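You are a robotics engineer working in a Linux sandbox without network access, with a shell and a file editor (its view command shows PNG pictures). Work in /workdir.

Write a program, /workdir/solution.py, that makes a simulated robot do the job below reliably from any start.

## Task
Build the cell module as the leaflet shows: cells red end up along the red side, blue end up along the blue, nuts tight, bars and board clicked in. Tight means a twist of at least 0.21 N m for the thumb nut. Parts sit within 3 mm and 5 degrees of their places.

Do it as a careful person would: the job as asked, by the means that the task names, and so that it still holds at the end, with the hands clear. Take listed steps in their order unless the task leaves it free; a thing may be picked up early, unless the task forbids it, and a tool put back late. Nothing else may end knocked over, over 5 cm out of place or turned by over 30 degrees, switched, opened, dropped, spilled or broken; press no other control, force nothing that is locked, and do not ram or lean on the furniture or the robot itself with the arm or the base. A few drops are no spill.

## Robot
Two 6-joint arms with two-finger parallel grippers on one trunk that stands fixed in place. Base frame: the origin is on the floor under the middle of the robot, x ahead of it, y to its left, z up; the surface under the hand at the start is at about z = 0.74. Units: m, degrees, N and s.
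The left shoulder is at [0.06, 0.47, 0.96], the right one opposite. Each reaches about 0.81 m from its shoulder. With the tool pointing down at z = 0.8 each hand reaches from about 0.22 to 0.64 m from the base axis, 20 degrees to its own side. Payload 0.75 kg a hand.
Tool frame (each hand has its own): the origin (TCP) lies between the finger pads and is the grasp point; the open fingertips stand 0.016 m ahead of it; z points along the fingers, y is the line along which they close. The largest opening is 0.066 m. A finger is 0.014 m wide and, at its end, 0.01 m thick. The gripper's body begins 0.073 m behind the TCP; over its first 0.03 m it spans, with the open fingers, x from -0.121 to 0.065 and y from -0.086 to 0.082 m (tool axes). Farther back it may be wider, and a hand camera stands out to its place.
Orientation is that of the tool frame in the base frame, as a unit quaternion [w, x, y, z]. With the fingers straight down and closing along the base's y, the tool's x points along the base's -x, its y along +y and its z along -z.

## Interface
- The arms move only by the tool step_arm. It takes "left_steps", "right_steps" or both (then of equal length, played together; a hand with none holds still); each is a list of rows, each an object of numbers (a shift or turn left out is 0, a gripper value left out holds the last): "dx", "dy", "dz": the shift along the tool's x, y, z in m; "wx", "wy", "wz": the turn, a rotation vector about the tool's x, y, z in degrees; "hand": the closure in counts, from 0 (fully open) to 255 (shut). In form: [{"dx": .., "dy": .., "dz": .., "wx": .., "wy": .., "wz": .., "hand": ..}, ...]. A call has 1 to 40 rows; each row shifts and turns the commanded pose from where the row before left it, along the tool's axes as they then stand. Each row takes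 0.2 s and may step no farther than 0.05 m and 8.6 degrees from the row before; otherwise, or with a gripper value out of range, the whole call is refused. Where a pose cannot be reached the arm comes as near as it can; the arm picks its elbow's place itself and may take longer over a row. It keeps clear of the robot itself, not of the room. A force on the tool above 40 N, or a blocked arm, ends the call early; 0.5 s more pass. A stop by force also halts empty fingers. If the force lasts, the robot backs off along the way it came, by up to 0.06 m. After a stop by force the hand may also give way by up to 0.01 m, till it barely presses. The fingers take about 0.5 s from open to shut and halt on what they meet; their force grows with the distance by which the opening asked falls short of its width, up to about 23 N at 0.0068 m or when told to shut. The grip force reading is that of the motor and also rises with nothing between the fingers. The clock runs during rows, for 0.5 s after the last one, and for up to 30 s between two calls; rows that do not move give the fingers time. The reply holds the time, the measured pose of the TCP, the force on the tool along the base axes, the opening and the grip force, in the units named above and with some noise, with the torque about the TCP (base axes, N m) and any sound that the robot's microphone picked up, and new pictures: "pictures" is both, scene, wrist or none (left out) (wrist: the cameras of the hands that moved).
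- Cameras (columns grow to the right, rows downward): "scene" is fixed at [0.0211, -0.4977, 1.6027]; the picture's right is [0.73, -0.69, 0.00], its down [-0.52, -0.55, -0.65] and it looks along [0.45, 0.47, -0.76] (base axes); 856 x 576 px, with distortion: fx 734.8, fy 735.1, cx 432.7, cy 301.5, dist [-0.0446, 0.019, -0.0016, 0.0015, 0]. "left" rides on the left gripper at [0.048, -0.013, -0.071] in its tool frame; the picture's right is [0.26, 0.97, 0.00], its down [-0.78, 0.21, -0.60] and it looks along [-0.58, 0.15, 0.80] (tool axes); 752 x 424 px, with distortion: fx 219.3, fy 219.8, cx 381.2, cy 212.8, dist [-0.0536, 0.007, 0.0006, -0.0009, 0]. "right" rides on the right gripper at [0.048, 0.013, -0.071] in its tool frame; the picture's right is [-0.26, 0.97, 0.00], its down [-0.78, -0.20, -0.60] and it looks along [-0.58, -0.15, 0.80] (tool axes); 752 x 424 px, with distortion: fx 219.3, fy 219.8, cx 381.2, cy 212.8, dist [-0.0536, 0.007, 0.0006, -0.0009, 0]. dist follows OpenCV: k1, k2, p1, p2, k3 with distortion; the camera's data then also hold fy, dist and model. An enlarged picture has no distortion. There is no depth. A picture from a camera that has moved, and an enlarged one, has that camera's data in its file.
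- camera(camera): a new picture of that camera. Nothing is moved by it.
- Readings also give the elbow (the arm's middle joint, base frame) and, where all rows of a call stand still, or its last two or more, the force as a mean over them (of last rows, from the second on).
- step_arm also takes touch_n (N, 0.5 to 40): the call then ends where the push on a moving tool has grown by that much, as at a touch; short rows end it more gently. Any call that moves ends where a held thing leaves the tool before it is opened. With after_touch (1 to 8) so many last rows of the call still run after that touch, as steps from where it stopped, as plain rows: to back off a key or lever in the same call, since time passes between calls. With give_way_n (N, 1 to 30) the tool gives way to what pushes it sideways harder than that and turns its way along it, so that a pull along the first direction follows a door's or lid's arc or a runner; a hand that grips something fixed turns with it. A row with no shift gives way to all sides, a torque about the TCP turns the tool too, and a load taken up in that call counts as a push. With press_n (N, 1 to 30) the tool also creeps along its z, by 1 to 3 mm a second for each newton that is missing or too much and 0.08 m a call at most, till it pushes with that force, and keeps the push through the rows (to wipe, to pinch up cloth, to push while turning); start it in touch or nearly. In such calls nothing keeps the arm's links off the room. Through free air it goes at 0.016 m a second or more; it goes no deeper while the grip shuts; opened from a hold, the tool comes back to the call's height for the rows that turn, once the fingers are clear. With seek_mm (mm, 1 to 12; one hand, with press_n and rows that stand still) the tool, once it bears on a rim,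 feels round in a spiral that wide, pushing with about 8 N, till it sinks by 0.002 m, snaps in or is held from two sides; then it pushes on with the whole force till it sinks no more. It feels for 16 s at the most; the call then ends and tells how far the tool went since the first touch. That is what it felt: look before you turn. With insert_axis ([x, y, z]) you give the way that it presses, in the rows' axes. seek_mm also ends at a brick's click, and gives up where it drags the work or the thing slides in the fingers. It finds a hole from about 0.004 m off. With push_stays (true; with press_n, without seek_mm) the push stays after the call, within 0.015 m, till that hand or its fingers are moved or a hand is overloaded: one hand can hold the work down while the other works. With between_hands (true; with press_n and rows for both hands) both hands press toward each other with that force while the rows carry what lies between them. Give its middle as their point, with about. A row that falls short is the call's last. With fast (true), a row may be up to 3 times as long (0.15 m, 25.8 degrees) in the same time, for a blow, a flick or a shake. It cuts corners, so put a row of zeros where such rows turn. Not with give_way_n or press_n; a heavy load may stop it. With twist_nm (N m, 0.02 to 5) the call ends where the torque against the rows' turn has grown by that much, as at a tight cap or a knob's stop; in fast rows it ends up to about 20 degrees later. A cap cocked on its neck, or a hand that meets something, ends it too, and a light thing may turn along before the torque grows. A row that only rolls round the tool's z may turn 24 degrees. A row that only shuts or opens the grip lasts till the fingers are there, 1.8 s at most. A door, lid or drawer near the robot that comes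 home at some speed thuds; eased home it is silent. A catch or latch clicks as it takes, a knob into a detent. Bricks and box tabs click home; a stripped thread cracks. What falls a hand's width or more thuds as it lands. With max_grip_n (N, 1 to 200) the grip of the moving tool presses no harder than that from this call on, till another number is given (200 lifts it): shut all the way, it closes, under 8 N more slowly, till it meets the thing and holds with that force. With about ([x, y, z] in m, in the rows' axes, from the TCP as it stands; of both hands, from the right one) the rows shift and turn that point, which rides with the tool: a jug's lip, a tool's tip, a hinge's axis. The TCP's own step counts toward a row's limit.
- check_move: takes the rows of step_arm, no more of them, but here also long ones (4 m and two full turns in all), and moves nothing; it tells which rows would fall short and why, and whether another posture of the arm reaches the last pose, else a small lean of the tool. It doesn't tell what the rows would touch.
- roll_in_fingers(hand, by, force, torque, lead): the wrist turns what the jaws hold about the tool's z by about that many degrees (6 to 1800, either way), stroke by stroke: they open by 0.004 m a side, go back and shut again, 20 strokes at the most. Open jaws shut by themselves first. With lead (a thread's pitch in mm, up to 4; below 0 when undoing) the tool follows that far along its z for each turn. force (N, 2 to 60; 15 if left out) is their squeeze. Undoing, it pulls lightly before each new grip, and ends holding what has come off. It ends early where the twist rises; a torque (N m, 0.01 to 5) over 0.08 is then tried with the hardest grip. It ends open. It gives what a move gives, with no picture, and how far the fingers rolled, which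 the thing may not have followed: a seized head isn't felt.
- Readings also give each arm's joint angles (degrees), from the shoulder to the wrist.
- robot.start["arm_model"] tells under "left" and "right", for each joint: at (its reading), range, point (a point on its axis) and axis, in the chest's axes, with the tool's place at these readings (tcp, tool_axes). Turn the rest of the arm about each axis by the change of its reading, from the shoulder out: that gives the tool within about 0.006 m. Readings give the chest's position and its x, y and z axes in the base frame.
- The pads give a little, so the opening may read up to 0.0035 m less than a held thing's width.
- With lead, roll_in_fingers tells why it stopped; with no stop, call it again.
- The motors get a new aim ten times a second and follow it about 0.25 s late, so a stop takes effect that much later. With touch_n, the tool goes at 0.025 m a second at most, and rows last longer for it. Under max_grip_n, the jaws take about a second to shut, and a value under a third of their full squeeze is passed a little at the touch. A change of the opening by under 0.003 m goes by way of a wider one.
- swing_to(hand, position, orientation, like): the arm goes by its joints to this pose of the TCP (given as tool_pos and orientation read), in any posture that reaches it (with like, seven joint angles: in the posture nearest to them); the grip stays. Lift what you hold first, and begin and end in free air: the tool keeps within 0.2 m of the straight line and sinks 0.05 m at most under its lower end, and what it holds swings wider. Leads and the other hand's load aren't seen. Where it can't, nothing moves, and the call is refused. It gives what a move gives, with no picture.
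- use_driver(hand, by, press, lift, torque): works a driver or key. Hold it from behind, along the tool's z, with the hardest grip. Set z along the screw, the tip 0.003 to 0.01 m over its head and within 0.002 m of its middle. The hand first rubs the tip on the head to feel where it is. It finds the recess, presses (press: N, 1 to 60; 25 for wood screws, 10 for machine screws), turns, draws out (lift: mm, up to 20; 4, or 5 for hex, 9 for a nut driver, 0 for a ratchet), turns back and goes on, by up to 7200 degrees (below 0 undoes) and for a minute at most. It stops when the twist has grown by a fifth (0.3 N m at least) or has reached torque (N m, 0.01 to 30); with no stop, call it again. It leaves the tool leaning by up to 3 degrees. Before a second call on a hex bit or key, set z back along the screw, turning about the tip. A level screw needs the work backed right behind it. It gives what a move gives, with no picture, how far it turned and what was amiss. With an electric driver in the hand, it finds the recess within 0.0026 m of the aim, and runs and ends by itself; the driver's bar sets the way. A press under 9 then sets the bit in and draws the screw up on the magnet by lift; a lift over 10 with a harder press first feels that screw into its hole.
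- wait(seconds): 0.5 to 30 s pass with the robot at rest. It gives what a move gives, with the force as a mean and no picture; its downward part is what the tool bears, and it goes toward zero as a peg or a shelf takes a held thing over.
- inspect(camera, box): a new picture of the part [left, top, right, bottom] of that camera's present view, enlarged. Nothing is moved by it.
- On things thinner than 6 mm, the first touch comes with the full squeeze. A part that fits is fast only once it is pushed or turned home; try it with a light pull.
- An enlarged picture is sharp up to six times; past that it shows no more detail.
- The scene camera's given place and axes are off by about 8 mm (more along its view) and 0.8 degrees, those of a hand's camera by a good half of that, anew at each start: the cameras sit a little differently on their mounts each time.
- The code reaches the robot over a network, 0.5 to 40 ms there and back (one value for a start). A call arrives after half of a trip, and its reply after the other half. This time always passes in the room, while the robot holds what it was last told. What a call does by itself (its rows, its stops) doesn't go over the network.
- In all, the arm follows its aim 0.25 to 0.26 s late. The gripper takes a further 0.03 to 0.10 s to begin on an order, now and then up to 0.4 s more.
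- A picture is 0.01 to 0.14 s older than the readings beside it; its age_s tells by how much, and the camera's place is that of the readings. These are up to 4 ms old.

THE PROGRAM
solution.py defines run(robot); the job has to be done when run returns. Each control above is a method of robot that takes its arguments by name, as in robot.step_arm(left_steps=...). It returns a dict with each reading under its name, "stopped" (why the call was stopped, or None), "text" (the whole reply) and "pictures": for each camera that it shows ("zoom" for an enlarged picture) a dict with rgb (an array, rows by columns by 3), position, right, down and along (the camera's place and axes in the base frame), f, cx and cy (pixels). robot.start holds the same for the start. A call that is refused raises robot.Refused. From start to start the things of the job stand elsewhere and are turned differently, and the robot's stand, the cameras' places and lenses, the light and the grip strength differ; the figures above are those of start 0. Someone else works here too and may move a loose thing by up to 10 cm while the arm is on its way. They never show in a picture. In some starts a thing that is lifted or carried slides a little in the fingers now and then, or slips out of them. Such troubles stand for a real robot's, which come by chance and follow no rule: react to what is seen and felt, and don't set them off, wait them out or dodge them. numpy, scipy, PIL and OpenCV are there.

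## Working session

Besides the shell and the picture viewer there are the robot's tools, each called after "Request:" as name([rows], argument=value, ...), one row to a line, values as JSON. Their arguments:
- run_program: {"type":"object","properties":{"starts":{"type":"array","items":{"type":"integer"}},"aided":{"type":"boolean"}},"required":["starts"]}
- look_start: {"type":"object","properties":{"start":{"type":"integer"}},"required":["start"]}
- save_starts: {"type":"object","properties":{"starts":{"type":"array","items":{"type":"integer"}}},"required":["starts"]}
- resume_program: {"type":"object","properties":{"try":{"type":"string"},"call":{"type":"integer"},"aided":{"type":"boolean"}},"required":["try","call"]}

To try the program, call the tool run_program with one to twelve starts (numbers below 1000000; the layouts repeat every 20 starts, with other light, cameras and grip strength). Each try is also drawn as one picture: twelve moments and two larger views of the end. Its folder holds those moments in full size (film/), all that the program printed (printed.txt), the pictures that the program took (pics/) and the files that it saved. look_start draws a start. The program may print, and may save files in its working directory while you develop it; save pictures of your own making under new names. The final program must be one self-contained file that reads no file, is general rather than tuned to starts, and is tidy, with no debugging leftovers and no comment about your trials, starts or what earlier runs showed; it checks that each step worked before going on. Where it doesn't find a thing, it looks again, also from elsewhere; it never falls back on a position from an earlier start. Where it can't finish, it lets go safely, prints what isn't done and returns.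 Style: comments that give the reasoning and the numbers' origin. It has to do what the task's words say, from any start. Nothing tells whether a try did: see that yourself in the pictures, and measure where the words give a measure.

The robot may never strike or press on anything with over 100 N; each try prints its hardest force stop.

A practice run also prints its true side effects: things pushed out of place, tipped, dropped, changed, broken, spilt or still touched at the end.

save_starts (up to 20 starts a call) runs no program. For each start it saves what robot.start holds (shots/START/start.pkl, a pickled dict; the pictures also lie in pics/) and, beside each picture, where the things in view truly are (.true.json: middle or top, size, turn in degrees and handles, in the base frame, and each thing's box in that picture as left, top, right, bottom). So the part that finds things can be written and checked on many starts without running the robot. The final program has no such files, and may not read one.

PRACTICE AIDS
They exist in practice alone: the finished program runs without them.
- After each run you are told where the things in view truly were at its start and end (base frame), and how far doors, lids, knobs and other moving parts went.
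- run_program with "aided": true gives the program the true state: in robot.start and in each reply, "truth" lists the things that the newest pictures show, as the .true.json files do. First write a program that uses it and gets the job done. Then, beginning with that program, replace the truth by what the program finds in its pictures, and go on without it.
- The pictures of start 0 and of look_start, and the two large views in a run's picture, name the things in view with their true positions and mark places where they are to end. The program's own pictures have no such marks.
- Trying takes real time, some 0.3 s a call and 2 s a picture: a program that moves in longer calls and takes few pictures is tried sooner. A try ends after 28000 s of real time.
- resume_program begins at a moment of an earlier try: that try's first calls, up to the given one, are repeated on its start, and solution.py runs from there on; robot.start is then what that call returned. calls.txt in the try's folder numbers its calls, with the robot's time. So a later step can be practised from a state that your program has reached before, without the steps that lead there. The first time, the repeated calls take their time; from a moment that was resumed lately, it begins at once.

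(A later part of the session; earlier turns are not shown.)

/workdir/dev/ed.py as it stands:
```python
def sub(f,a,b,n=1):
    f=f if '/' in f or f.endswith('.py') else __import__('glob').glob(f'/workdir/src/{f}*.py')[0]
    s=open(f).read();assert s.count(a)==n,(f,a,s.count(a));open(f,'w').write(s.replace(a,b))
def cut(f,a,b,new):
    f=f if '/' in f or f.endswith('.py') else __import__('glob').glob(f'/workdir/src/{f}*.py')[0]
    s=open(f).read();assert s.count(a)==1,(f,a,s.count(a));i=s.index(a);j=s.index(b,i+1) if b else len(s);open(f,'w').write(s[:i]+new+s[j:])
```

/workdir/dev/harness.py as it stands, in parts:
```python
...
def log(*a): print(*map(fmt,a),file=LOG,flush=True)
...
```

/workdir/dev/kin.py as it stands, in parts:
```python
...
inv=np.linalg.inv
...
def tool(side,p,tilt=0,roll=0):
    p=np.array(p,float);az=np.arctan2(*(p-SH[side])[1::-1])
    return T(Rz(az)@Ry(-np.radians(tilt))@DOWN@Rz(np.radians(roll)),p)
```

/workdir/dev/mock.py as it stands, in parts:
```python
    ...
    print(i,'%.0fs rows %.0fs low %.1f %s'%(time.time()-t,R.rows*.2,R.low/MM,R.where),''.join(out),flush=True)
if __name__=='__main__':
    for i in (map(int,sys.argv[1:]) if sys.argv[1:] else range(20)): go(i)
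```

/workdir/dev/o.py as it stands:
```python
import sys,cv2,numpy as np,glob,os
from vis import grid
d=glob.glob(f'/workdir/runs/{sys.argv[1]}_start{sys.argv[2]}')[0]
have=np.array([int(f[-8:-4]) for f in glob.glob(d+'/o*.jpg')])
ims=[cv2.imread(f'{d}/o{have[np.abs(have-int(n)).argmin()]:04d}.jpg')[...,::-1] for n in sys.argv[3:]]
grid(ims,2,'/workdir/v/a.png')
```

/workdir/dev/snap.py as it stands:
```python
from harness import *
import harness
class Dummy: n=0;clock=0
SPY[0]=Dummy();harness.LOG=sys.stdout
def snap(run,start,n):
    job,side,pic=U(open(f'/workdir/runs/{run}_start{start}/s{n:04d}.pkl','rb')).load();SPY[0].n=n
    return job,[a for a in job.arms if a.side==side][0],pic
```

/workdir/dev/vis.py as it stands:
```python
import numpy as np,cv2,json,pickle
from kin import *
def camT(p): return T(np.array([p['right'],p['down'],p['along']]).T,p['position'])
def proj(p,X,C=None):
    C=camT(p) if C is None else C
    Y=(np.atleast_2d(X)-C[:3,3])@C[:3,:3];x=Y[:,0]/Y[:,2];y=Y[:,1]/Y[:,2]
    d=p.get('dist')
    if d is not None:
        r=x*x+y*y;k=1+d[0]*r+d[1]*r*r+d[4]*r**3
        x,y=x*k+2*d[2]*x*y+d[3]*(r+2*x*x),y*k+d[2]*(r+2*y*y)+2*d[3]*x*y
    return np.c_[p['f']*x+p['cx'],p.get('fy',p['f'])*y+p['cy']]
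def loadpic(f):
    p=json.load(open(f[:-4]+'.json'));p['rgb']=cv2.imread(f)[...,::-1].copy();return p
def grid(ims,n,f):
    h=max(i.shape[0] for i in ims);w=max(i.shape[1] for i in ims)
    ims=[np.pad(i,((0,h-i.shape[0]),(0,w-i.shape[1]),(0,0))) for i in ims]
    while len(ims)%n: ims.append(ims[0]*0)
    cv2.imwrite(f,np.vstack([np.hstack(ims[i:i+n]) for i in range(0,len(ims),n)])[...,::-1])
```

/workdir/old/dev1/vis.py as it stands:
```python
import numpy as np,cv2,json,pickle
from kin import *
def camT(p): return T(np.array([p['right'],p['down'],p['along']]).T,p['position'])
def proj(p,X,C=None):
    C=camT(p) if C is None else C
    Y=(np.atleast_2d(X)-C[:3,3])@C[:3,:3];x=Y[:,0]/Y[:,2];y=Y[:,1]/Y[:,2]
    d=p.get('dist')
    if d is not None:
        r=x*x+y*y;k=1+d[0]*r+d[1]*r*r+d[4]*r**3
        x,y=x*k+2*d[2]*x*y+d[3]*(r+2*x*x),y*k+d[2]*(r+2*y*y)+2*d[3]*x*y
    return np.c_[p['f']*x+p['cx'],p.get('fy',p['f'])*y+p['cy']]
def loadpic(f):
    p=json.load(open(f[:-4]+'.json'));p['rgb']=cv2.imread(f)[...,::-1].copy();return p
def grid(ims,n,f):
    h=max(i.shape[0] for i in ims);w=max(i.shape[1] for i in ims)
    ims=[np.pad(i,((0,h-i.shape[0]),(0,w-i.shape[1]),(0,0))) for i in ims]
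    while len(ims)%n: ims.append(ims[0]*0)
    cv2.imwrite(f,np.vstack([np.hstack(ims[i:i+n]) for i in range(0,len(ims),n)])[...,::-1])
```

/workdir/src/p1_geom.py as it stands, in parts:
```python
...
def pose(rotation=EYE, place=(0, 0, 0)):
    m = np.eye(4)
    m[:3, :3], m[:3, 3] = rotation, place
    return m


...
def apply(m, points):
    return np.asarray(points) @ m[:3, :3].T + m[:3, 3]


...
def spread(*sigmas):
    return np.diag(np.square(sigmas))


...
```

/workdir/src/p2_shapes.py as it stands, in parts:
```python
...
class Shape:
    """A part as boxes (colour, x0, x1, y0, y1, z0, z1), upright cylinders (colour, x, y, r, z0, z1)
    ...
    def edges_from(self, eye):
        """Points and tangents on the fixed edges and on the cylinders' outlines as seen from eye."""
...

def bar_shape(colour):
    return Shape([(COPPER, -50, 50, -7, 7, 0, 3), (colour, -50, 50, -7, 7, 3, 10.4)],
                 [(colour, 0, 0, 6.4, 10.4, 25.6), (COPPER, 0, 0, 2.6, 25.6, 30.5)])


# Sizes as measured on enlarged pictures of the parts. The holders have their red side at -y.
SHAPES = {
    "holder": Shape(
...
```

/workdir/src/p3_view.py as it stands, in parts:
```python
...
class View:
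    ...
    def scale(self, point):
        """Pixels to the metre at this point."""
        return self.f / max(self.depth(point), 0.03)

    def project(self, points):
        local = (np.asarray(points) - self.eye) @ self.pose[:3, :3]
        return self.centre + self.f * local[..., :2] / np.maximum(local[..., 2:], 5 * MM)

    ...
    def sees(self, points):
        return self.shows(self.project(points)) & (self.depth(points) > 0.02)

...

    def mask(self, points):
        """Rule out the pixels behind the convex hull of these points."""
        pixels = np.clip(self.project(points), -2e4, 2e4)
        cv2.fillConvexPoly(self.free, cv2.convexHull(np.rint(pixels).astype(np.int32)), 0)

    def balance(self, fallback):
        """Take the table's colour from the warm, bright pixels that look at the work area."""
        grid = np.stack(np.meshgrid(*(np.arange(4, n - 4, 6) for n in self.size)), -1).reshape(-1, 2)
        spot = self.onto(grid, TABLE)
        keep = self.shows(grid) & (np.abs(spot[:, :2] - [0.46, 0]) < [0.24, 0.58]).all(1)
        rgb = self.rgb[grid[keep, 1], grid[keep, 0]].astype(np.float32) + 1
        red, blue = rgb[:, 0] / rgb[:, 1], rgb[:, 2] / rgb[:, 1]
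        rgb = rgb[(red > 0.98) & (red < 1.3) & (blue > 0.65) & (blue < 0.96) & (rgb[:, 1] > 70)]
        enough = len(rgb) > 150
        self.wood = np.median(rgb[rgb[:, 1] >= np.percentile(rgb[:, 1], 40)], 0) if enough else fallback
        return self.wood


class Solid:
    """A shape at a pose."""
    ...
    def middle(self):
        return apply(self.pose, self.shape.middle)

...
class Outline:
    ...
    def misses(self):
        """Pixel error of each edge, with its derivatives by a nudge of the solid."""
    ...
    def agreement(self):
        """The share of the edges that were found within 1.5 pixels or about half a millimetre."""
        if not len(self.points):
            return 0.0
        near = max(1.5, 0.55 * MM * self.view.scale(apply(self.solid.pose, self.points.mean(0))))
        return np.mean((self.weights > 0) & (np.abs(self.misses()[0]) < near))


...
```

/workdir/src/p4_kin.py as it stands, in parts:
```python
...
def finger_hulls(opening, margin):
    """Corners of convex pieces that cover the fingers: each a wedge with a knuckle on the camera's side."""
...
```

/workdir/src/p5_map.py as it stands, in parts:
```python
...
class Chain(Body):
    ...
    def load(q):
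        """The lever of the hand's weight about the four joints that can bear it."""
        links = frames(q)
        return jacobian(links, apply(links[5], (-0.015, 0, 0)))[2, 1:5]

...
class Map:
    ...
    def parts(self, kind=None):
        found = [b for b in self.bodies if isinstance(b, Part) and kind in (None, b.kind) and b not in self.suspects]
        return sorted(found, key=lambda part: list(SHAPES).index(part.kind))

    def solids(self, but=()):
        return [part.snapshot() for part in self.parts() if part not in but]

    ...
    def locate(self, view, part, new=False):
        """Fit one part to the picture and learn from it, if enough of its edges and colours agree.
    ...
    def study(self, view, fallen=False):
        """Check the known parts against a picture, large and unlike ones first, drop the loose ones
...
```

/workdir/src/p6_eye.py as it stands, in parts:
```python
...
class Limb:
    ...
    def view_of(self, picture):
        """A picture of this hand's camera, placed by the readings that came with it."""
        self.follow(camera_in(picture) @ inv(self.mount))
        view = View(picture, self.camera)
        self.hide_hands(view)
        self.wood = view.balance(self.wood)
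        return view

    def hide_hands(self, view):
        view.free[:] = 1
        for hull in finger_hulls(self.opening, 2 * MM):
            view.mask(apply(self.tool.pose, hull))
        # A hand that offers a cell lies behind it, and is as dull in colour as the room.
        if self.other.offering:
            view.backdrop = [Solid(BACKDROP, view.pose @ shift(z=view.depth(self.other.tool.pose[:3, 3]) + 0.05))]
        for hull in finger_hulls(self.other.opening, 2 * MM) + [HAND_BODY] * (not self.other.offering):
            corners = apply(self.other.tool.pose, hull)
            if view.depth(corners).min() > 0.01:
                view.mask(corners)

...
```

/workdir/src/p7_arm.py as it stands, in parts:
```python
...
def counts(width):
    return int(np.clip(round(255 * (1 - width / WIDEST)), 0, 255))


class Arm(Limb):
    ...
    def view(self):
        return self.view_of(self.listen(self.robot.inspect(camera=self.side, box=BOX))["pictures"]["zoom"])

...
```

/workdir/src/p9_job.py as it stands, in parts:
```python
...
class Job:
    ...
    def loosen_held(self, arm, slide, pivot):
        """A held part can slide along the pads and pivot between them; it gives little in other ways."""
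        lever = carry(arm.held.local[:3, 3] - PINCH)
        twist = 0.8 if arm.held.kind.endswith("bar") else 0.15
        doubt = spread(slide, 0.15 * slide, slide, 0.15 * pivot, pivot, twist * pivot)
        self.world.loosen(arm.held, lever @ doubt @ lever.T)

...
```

```bash
cd /workdir; dev/L 020 13 130 | sed -n '/^960 t=1494 fetch/,$p' | grep -v "look#\|deliver\|took" | head -50; awk '/#98[0-4]|#100[4-8]|#103[0-4]/' runs/020_start13/spy.txt | cut -c1-130; python dev/o.py 020 14 838 842 844 855
```

```text
960 t=1494 fetch blue bar left 0 cost 5.127 (409.0 41.2 836.4)
  !#969 heard: snap
  !#970 heard: pop
978 t=1535 above [0.8 -0.5 10.4|-0.1 -0.1 0.1]
  !#982 heard: snap
982 t=1539 sunk [0.5 1.3 1.8|0.3 -0.1 -0.2] 1
  !#984 heard: pop
986 t=1543 left [0.1 -0.3 -0.2|-1.0 0.1 -0.0] verdict 3 1
986 t=1543 fetch blue bar left 0 cost 5.064 (409.1 40.7 836.2)
  !#994 heard: snap
  !#995 heard: pop
996 t=1558 slid? [-0.5 0.0 1.1|-0.0 -0.2 0.0]
1000 t=1563 slid? [-0.5 0.0 1.1|-0.0 -0.2 0.0]
1002 t=1565 slid? [-0.5 0.0 1.1|-0.0 -0.2 0.0]
1003 t=1567 above [-0.3 -1.2 8.5|-0.1 0.0 -0.1]
  !#1007 heard: snap
1007 t=1570 sunk [0.1 -0.7 -1.1|-0.1 0.1 0.0] 1
  !#1008 heard: pop
1011 t=1573 left [-0.1 -0.7 -0.1|0.1 0.7 0.0] verdict 3 1
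1011 t=1573 fetch blue bar left 0 cost 5.568 (408.8 41.4 836.3)
  !#1018 heard: snap
  !#1020 heard: pop
1021 t=1589 slid? [0.3 0.0 0.1|0.0 0.1 0.0]
1025 t=1594 slid? [0.3 0.0 0.1|0.0 0.1 0.0]
1027 t=1596 slid? [0.3 0.0 0.1|0.0 0.1 0.0]
1028 t=1598 above [-0.6 0.1 10.5|-0.0 0.1 0.0]
  !#1033 heard: snap
1033 t=1601 sunk [0.5 -0.3 -0.5|-0.2 -0.1 -0.0] 1
  !#1034 heard: pop
1037 t=1605 left [0.2 -0.5 -0.3|-0.4 0.3 -0.0] verdict 3 1
1037 t=1605 fetch red bar left 0 cost 3.914 (385.7 91.2 835.6)
  !#1045 heard: pop
1051 t=1628 slid? [7.4 -0.2 3.3|-0.1 -0.6 -1.2]
1053 t=1629 slid? [7.4 -0.2 3.3|-0.1 -0.6 -1.2]
1054 t=1632 above [-0.5 -0.3 10.6|-0.1 0.0 0.2]
1061 t=1640 sunk [0.4 0.6 2.5|0.3 0.0 -0.3] 0
1063 t=1640 slid? [7.4 -0.2 3.3|-0.1 -0.6 -1.2]
1063 t=1640 seen [0.4 -1.3 2.5|0.5 -0.2 -0.5]
1066 t=1646 slid? [7.4 -0.2 3.3|-0.1 -0.6 -1.2]
1067 t=1648 above [-0.1 0.1 11.1|-0.0 0.0 0.1]
1075 t=1657 sunk [0.3 1.2 1.9|0.3 0.0 -0.3] 0
1077 t=1657 slid? [7.4 -0.2 3.3|-0.1 -0.6 -1.2]
1077 t=1657 seen [0.3 0.5 2.2|0.6 -0.0 -0.3]
1080 t=1663 slid? [7.4 -0.2 3.3|-0.1 -0.6 -1.2]
1081 t=1666 above [0.2 0.6 11.1|0.2 0.0 0.1]
1089 t=1674 sunk [-0.2 1.7 2.1|0.5 0.1 -0.0] 0
1091 t=1675 slid? [7.4 -0.2 3.3|-0.1 -0.6 -1.2]
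1091 t=1675 seen [-0.0 0.7 2.1|0.6 -0.0 -0.0]
1094 t=1680 slid? [7.4 -0.2 3.3|-0.1 -0.6 -1.2]
1095 t=1684 above [0.1 -0.1 9.7|-0.0 -0.0 -0.1]
  #980 t=1537 step_arm l 1  [0.4015, 0.0399, 0.8545] F [-8.5, 10.2, 1.4] w 0.0119 
  #981 t=1538 step_arm l 1  [0.4014, 0.0395, 0.8541] F [-6.3, 7.0, 5.2] w 0.0119 
  #982 t=1539 step_arm l 3  [0.4019, 0.0394, 0.8503] F [4.9, -6.9, 7.8] w 0.012 heard: snap
  #983 t=1540 step_arm l 1  [0.4018, 0.0397, 0.8504] F [-10.8, 13.9, -6.5] w 0.0119 
  #984 t=1541 step_arm l 1  [0.4018, 0.0394, 0.8512] F [-6.7, 9.2, 0.2] w 0.0187 heard: pop
  #1004 t=1568 step_arm l 1  [0.4022, 0.0392, 0.8571] F [-9.0, 11.3, 0.2] w 0.0115 
  #1005 t=1568 step_arm l 1  [0.4022, 0.0395, 0.8535] F [5.5, -6.1, 8.9] w 0.0115 
  #1006 t=1569 step_arm l 1  [0.4027, 0.0393, 0.8518] F [-2.1, 4.4, 2.1] w 0.0115 
  #1007 t=1570 step_arm l 1  [0.4023, 0.0395, 0.8502] F [7.8, -11.1, 9.1] w 0.0116 heard: snap
  #1008 t=1571 step_arm l 1  [0.4016, 0.0393, 0.8502] F [-4.3, 4.8, -1.8] w 0.0115 heard: pop
  #1030 t=1599 step_arm l 1  [0.402, 0.0382, 0.8552] F [-0.1, 0.4, 3.3] w 0.0114 
  #1031 t=1600 step_arm l 1  [0.403, 0.0385, 0.8539] F [1.0, -3.6, 5.3] w 0.0114 
  #1032 t=1601 step_arm l 1  [0.4026, 0.0391, 0.8511] F [1.3, -3.7, 5.5] w 0.0114 
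  #1033 t=1601 step_arm l 1  [0.4024, 0.0384, 0.85] F [0.4, -1.3, 14.2] w 0.0115 heard: snap
  #1034 t=1602 step_arm l 1  [0.402, 0.0382, 0.85] F [-1.7, 1.6, -2.1] w 0.0114 heard: pop
```

View /workdir/v/a.png

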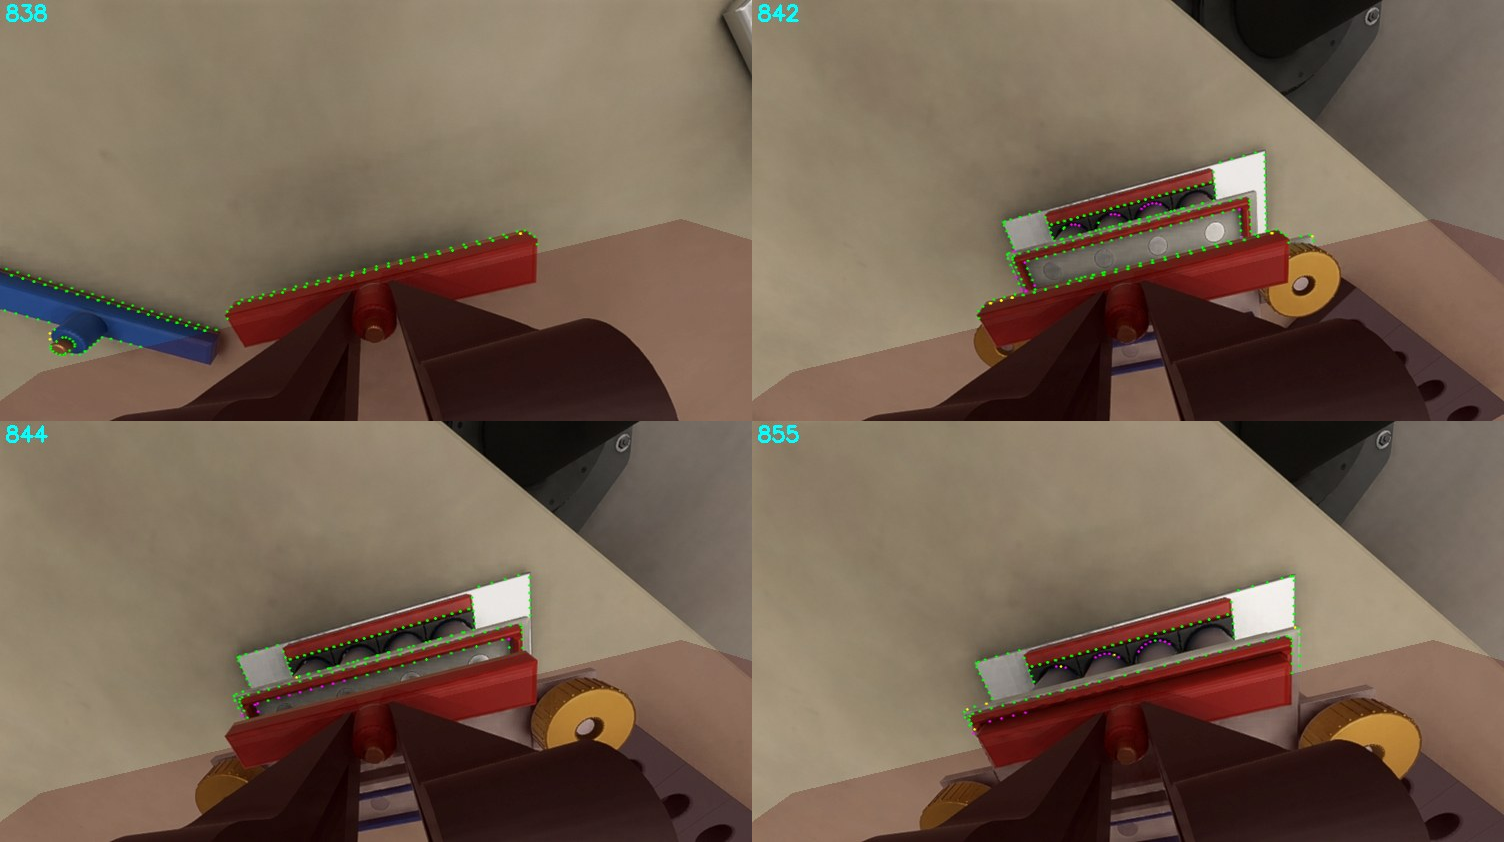

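```bash
cd /workdir; cat > /tmp/e.py <<'E'
from ed import *
cut('p3','    def mask(self, points):','    def balance','''    def mask(self, points, where=True):
        """Rule out the pixels behind the convex hull of these points, or some of them."""
        pixels, hull = np.clip(self.project(points), -2e4, 2e4), np.zeros_like(self.free)
        cv2.fillConvexPoly(hull, cv2.convexHull(np.rint(pixels).astype(np.int32)), 1)
        self.free[(hull > 0) & where] = 0

''')
sub('p6','''        for hull in finger_hulls(self.opening, 2 * MM):
            view.mask(apply(self.tool.pose, hull))
''','''        # The knuckles lie so near the lens that their hulls cover too much; only what is dark there counts.
        dark = cv2.morphologyEx(np.uint8((view.rgb < 0.42 * self.wood).all(2)), cv2.MORPH_OPEN, np.ones((5, 5)))
        dark = cv2.dilate(dark, np.ones((9, 9))) > 0
        for hull, where in zip(finger_hulls(self.opening, 2 * MM), (True, dark) * 2):
            view.mask(apply(self.tool.pose, hull), where)
''')
E
PYTHONPATH=dev python /tmp/e.py; cat > dev/rs.py <<'E'
"""re-study snapshots: rs.py run start n [run start n ...] -> v/a.png"""
from snap import *
from vis import grid
import glob
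os.chdir('/tmp');ims=[];a=sys.argv[1:]
for run,start,n in zip(a[::3],a[1::3],a[2::3]):
    have=np.array([int(f[-8:-4]) for f in glob.glob(f'/workdir/runs/{run}_start{start}/s[0-9]*.pkl')]);n=int(have[np.abs(have-int(n)).argmin()])
    job,arm,pic=snap(run,start,n);v=arm.view_of(pic);job.world.study(v,True)
    if arm.held: log('held',gap(arm.held.local,inv(arm.grasp.local)))
    ims.append(cv2.imread('/tmp/o%04d.jpg'%n)[...,::-1])
grid(ims,2,'/workdir/v/a.png')
E
cd dev; python rs.py 020 14 842 020 14 844 020 13 1000 020 1 60 020 3 200 020 5 250
```

```text
   look#842 4 red bar=0.96/1.01/0.6 
held [-0.6 -0.1 0.4|0.1 -5.3 0.1]
   look#844 4 red bar=0.97/0.98/0.6 
held [-0.5 -0.2 0.0|0.2 -6.4 0.2]
   look#1000 4 red bar=0.64/0.84/0.7 blue bar=0.46/0.85/0.6 
held [-0.5 0.0 1.1|-0.0 -0.2 0.0]
   look#198 5 cell=0.77/0.87/0.6 
held [-2.3 -0.0 -3.7|0.3 -1.0 -0.1]
```

View /workdir/v/a.png

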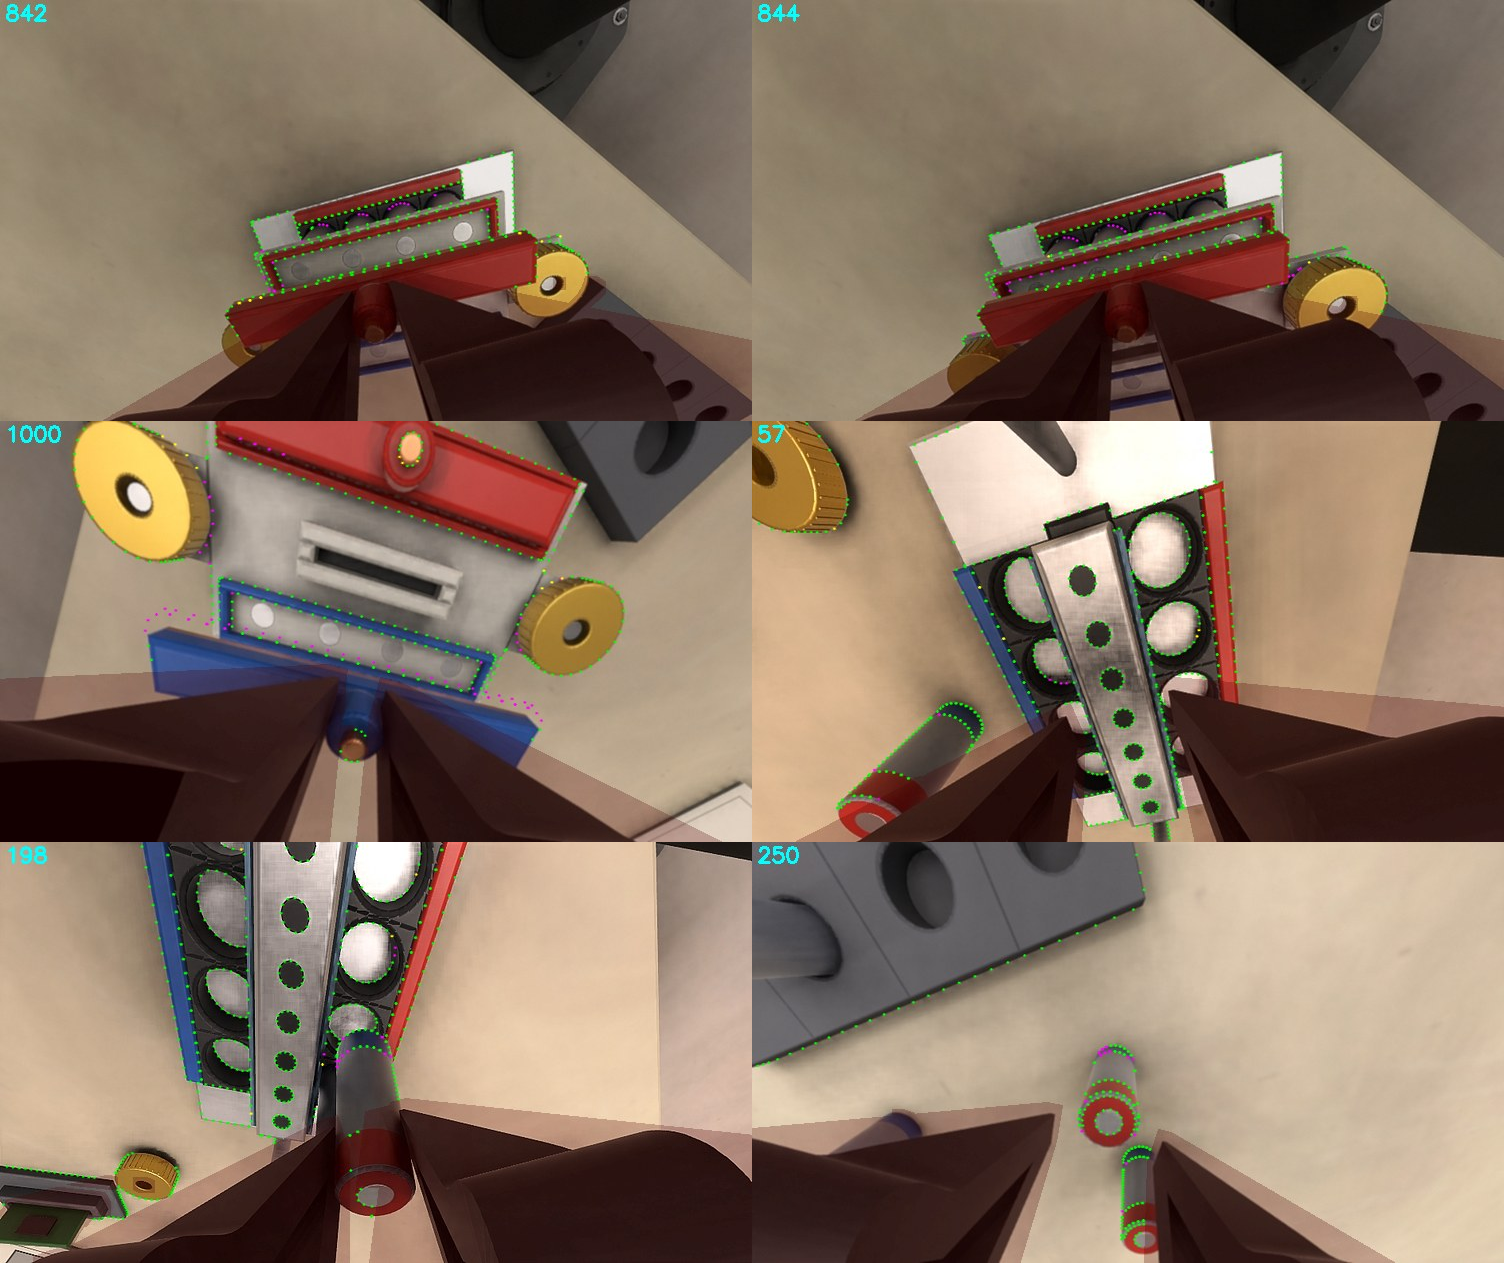

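```bash
cd /workdir; cat > /tmp/e.py <<'E'
from ed import *
cut('p6','        # The knuckles lie so near','        # A hand that offers','''        # The fingers are black, and lie so near the lens that their hulls cover much more than they do.
        dark = cv2.morphologyEx(np.uint8((view.rgb < 0.42 * self.wood).all(2)), cv2.MORPH_OPEN, np.ones((5, 5)))
        for hull in finger_hulls(self.opening, 2 * MM):
            view.mask(apply(self.tool.pose, hull), cv2.dilate(dark, np.ones((9, 9))) > 0)
''')
E
PYTHONPATH=dev python /tmp/e.py; cd dev; cat > /tmp/t.py <<'E'
from snap import *
import glob
for st in (0,1,3,4,5,6,13,14):
    fs=sorted(glob.glob(f'/workdir/runs/020_start{st}/s[0-9]*.pkl'))[3::9];out={'left':[],'right':[]}
    for f in fs:
        job,arm,pic=snap('020',st,int(f[-8:-4]));v=arm.view_of(pic);v.free[:]=1
        for s in SIDES: v.mask(apply(arm.tool.pose,[(FINGER_X+a*(3*MM+.2*b),s*(arm.opening/2+y),.014-b) for b in(0.004,.05) for a in SIDES for y in(2*MM,MM+.3*b)]))
        r=(v.rgb/arm.wood).max(2)[v.free==0];out[arm.side].append((np.percentile(r,50),np.percentile(r,97)))
    print(st,*[(k,np.max(o,0).round(2),np.median(o,0).round(2)) for k,o in out.items()])
E
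PYTHONPATH=. python /tmp/t.py; python rs.py 020 14 838 020 14 844 020 13 996 020 13 1051
```

```text
   look#838 2 red bar=0.94/0.98/0.7 
held [-0.7 -0.1 0.6|0.2 -4.5 0.3]
   look#844 5 red bar=0.97/0.97/0.6 
held [-0.5 -0.2 0.0|0.1 -6.0 0.2]
   look#996 5 blue bar=0.80/0.98/0.7 
held [-2.7 0.2 0.2|-0.2 -3.1 -0.5]
   look#1051 5 red bar=0.86/1.01/0.7 
held [-1.6 0.0 0.3|0.1 -8.7 -0.4]Traceback (most recent call last):
  File "/tmp/t.py", line 1, in <module>
    from snap import *
  File "/workdir/dev/snap.py", line 1, in <module>
    from harness import *
  File "/workdir/dev/harness.py", line 5, in <module>
    import core
  File "/workdir/dev/core.py", line 2, in <module>
    for _f in sorted(glob.glob('/workdir/src/p*.py')): exec(compile(open(_f).read(),_f,'exec'))
                                                       ~~~~^^^^^^^^^^^^^^^^^^^^^^^^^^^^^^^^^^^^
  File "/workdir/src/p1_geom.py", line 5, in <module>
    import cv2
ModuleNotFoundError: No module named 'cv2'
```

View /workdir/v/a.png

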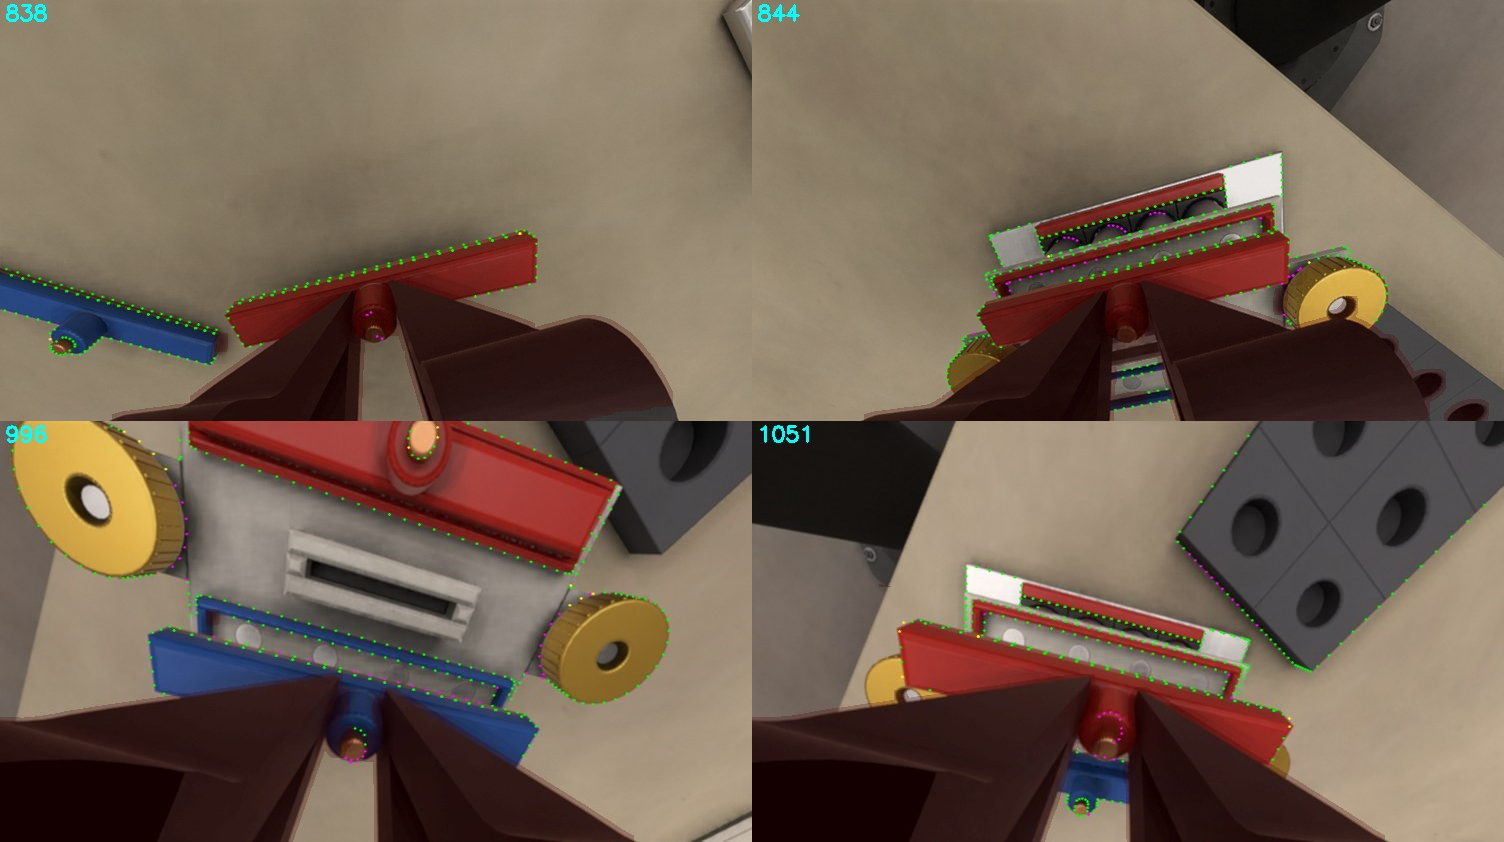

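```bash
cd /workdir/dev; cat > /workdir/dev/t9.py <<'E'
from snap import *
import glob,json
for st in (0,1,3,4,5,6,13,14):
    fs=sorted(glob.glob(f'/workdir/runs/020_start{st}/s[0-9]*.pkl'))[3::9];out={'left':[],'right':[]}
    for f in fs:
        job,arm,pic=snap('020',st,int(f[-8:-4]));v=arm.view_of(pic);v.free[:]=1
        for s in SIDES: v.mask(apply(arm.tool.pose,[(FINGER_X+a*(3*MM+.2*b),s*(arm.opening/2+y),.014-b) for b in(0.004,.05) for a in SIDES for y in(2*MM,MM+.3*b)]))
        r=(v.rgb/arm.wood).max(2)[v.free==0];out[arm.side].append((np.percentile(r,50),np.percentile(r,97)))
    print(st,*[(k,np.max(o,0).round(2),np.median(o,0).round(2)) for k,o in out.items()])
ims=[]
for st,n,box in((14,838,(330,215,560,355)),(14,838,(0,270,230,410)),(13,996,(130,195,400,360)),(13,945,(250,190,520,355))):
    job,arm,pic=snap('020',st,n);im=np.asarray(pic['rgb'])[box[1]:box[3],box[0]:box[2]]
    ims.append(cv2.resize(im,(752,460),interpolation=cv2.INTER_CUBIC))
from vis import grid
grid(ims,2,'/workdir/v/a.png')
t=json.load(open(glob.glob('/workdir/shots/14/pics/*scene.true.json')[0]))
print([x for x in (t if isinstance(t,list) else t['things']) if 'bar' in x['name'] or 'board' in x['name']])
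E
python t9.py
```

```text
0 ('left', array([0.24, 0.42], dtype=float32), array([0.21, 0.31], dtype=float32)) ('right', array([0.2, 0.9], dtype=float32), array([0.18, 0.88], dtype=float32))
1 ('left', array([0.19, 0.35], dtype=float32), array([0.17, 0.32], dtype=float32)) ('right', array([0.24, 0.97], dtype=float32), array([0.16, 0.71], dtype=float32))
3 ('left', array([0.2 , 0.32], dtype=float32), array([0.18, 0.28], dtype=float32)) ('right', array([0.18, 1.26], dtype=float32), array([0.15, 0.42], dtype=float32))
4 ('left', array([0.32, 0.93], dtype=float32), array([0.15, 0.34], dtype=float32)) ('right', array([0.18, 0.38], dtype=float32), array([0.14, 0.29], dtype=float32))
5 ('left', array([0.23, 0.34], dtype=float32), array([0.2 , 0.31], dtype=float32)) ('right', array([0.21, 0.8 ], dtype=float32), array([0.19, 0.41], dtype=float32))
6 ('left', array([0.24, 0.68], dtype=float32), array([0.17, 0.36], dtype=float32)) ('right', array([0.19, 0.38], dtype=float32), array([0.17, 0.32], dtype=float32))
13 ('left', array([0.23, 0.45], dtype=float32), array([0.2 , 0.31], dtype=float32)) ('right', array([0.26, 0.64], dtype=float32), array([0.22, 0.4 ], dtype=float32))
14 ('left', array([0.28, 0.45], dtype=float32), array([0.19, 0.34], dtype=float32)) ('right', array([0.22, 0.9 ], dtype=float32), array([0.17, 0.33], dtype=float32))
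[{'name': 'red collector bar', 'centre': [0.459, -0.275, 0.755], 'size': [0.1, 0.014, 0.031], 'yaw': 96.0, 'tilt': 0, 'foot_top_z': [0.74, 0.771], 'box': [469, 354, 501, 385]}, {'name': 'blue collector bar', 'centre': [0.469, -0.402, 0.755], 'size': [0.1, 0.014, 0.031], 'yaw': -119.0, 'tilt': 0, 'foot_top_z': [0.74, 0.771], 'box': [515, 385, 524, 422]}, {'name': 'green monitor board', 'centre': [0.639, -0.082, 0.764], 'size': [0.04, 0.007, 0.036], 'yaw': -101.0, 'tilt': 0, 'foot_top_z': [0.746, 0.782], 'box': [508, 285, 516, 304]}]
```

View /workdir/v/a.png

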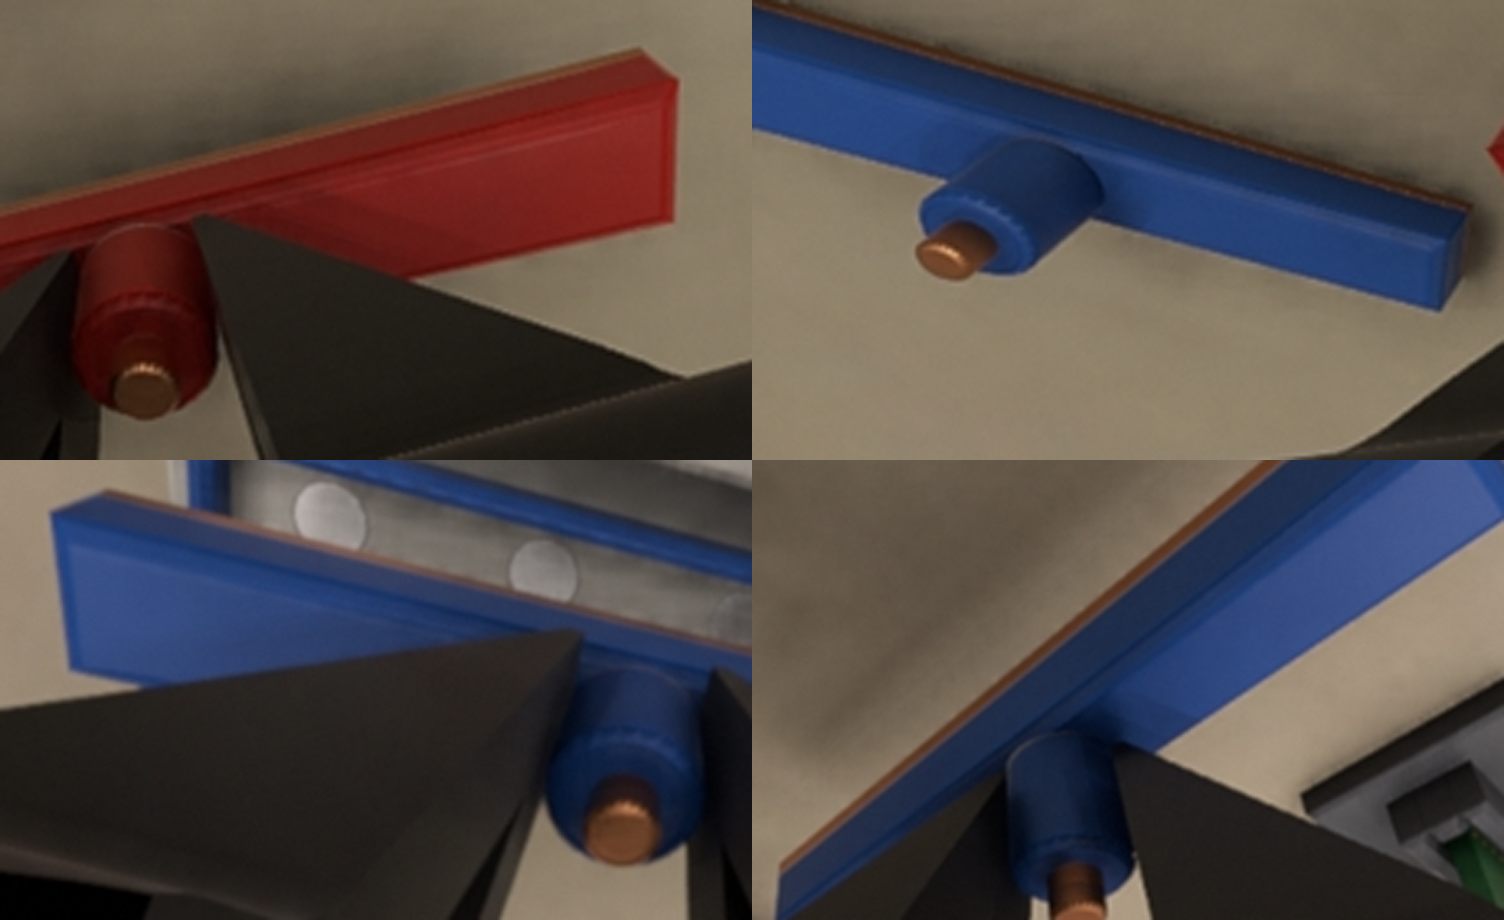

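```bash
cd /workdir/dev; cat > dims2.py <<'E'
"""fit shape parameters on snapshots in which the part rests on something level"""
from snap import *
import glob
from scipy.optimize import least_squares
def collect(kinds,runs,minscale=2.2,maxn=24):
    out=[]
    for run,st,lo,hi in runs:
        for f in sorted(glob.glob(f'/workdir/runs/{run}_start{st}/s[0-9]*.pkl')):
            n=int(f[-8:-4])
            if not lo<=n<=hi: continue
            job,arm,pic=snap(run,st,n);v=arm.view_of(pic)
            ps=[p for p in job.world.parts() if p.kind in kinds and p.parent is None and v.scale(p.middle)>minscale/MM and v.sees(p.middle[None])[0]]
            for p in ps:
                if job.world.locate(v,p)==THERE: v.maps={};out.append((v,p.kind,p.pose,job.world.solids(but=[p])))
    return out[:maxn]
def refine(make,x0,data,names):
    x=np.array(x0,float)
    for it in range(3):
        A=np.zeros((len(x),len(x)));b=np.zeros(len(x));ag=[]
        for v,kind,where,others in data:
            s=Solid(make(kind,x),where);doubt=spread(MM,MM,.6*MM,.2*DEG,.2*DEG,DEG)
            o,_,_=fit(v,s,doubt,others);ag.append(o.agreement())
            if len(o.points)<12: continue
            miss,J=o.misses();w=o.weights/(1+(miss/1.5)**2);w*=40/max(w.sum(),40)
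            base=s.shape.edges_from(apply(inv(s.pose),v.eye))[0];idx=[np.argmin(norm(base-p,axis=1)) for p in o.points];P=[]
            for k in range(len(x)):
                y=x.copy();y[k]+=.01;e=make(kind,y).edges_from(apply(inv(s.pose),v.eye))[0]
                P.append((((e-base)[idx]@s.pose[:3,:3].T)*J[:,:3]).sum(1)/.01 if len(e)==len(base) else np.zeros(len(idx)))
            P=np.array(P).T;H=J.T@(J*w[:,None])/.25+inv(doubt);C=P.T@(J*w[:,None])/.25
            A+=P.T@(P*w[:,None])/.25-C@inv(H)@C.T;b+=P.T@(w*miss)/.25-C@inv(H)@(J.T@(w*miss)/.25-inv(doubt)@gap(s.pose,where))
        cov=inv(A+np.eye(len(x))/.5**2);x=x+cov@b
        print('agree %.3f'%np.mean(ag),' '.join('%s=%.2f(%.2f)'%t for t in zip(names.split(),x,np.sqrt(np.diag(cov)))))
if __name__=='__main__':
    data=collect(('red bar','blue bar'),[('020',14,820,838),('020',13,900,945),('018',2,1060,1100),('019',2,880,890),('020',4,440,460),('020',0,365,380),('020',5,400,440),('020',6,560,600)],1.9)
    print(len(data))
    def make(kind,x):
        c=RED if kind[0]=='r' else BLUE;hc,ht,b,hk,hp,rp,rk,wc=x
        return Shape([(COPPER,-50,50,-wc,wc,0,hc),(c,-50,50,-7,7,hc,ht-b),(c,-50+b,50-b,-7+b,7-b,ht-b,ht)],[(c,0,0,rk,ht,hk),(HIDDEN,0,0,rp,hk,hp-.1),(COPPER,0,0,rp,hp-.1,hp)])
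    refine(make,(2.1,10.4,.8,25.2,30.5,2.6,6.4,7),data,'hc ht b hk hp rp rk wc')
E
python dims2.py
```

```text
15
agree 0.962 hc=2.77(0.07) ht=10.74(0.21) b=0.50(0.21) hk=24.94(0.15) hp=30.65(0.11) rp=2.79(0.02) rk=6.36(0.03) wc=6.78(0.07)
agree 0.985 hc=2.88(0.07) ht=10.43(0.15) b=0.33(0.12) hk=24.64(0.13) hp=30.49(0.10) rp=2.86(0.02) rk=6.38(0.04) wc=7.01(0.05)
agree 0.984 hc=2.94(0.07) ht=10.34(0.09) b=0.11(0.05) hk=24.72(0.14) hp=30.56(0.09) rp=2.89(0.02) rk=6.38(0.04) wc=6.93(0.04)
```

```bash
cd /workdir; cat > /tmp/e.py <<'E'
from ed import *
cut('p2','def bar_shape','# Sizes as','''def bar_shape(colour):
    """Upright faces of copper mirror what is near: the bar's sole the table, and its post the knob."""
    return Shape([(WOOD, -50, 50, -7, 7, 0, 3), (colour, -50, 50, -7, 7, 3, 10.3)],
                 [(colour, 0, 0, 6.4, 10.3, 24.8), (HIDDEN, 0, 0, 2.9, 24.8, 30.5), (COPPER, 0, 0, 2.9, 30.5, 30.6)])


''')
E
PYTHONPATH=dev python /tmp/e.py; cd dev; cat > t9.py <<'E'
from snap import *
for run,st,n in(('020',14,838),('020',13,919),('020',13,945),('020',13,996),('020',13,1021),('020',13,1047),('018',2,1104),('018',2,1106),('019',2,894),('019',2,896)):
  try: job,arm,pic=snap(run,st,n)
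  except FileNotFoundError: continue
  arm.outward=np.sign(arm.shoulder[1]);v=arm.view_of(pic);g0=gap(arm.held.local,inv(arm.grasp.local));job.loosen_held(arm,2*MM,6*DEG);job.world.study(v)
  log('held',g0,gap(arm.held.local,inv(arm.grasp.local)))
E
cd /tmp; python /workdir/dev/t9.py; cd /workdir/dev;python rs.py 020 14 838 020 13 919 020 13 996 020 13 945
```

```text
   look#838 2 red bar=1.00/1.00/0.8 
held [0.4 0.0 0.6|-0.0 -0.0 -0.0] [0.2 -0.2 0.3|-0.0 0.1 0.2]
   look#919 1 red bar=0.89/0.98/0.7 
held [-1.3 0.0 -0.4|0.0 -0.0 0.0] [-0.4 -0.1 -1.0|0.4 0.1 0.3]
   look#945 3 leaflet=0.63/0.78/0.2 blue bar=1.00/1.00/0.7 
held [0.4 0.0 0.1|0.0 0.1 -0.0] [-0.5 0.1 -0.7|-0.2 -0.9 0.3]
   look#996 5 blue bar=0.86/1.00/0.7 
held [-0.5 0.0 1.1|-0.0 -0.2 0.0] [-2.5 0.2 0.2|-0.2 -2.3 -0.4]
   look#1021 4 blue bar=0.94/1.01/0.7 
held [0.3 0.0 0.1|0.0 0.1 0.0] [-1.6 0.1 0.0|0.6 -0.8 -0.1]
   look#1047 6 red bar=0.72/1.01/0.7 
held [0.4 0.0 0.5|0.0 0.2 -0.0] [-0.5 0.1 -0.0|0.3 -1.6 -0.3]
   look#1104 5 blue bar=0.97/1.01/0.8 
held [0.1 0.0 1.4|0.0 0.1 0.0] [1.3 -0.2 1.3|0.1 0.3 0.1]
   look#1106 5 blue bar=0.73/1.01/0.7 
held [0.7 -0.1 1.4|0.1 -1.6 -0.0] [0.6 -0.0 1.6|1.0 -0.3 0.2]
   look#894 5 blue bar=0.88/1.01/0.7 
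held [0.1 0.0 -0.4|0.0 -0.0 0.0] [-0.1 0.0 0.1|0.9 -0.8 0.3]
   look#896 5 blue bar=0.76/0.97/0.7 nut=0.68/1.01/1.0 
held [0.0 -0.1 -0.2|0.1 -0.0 -0.1] [-0.0 -0.0 -0.1|0.6 -0.5 -0.0]
   look#838 2 red bar=1.00/1.00/0.8 
held [0.2 -0.1 0.3|0.0 0.1 0.3]
   look#919 1 red bar=0.88/0.98/0.7 
held [-0.3 0.0 -0.8|-0.1 1.2 0.1]
   look#996 5 blue bar=0.84/1.00/0.7 
held [-2.4 0.2 0.2|-0.2 -2.3 -0.4]
   look#945 3 leaflet=0.63/0.78/0.2 blue bar=1.00/1.00/0.7 
held [-0.5 0.1 -0.7|-0.1 -1.0 0.3]
```

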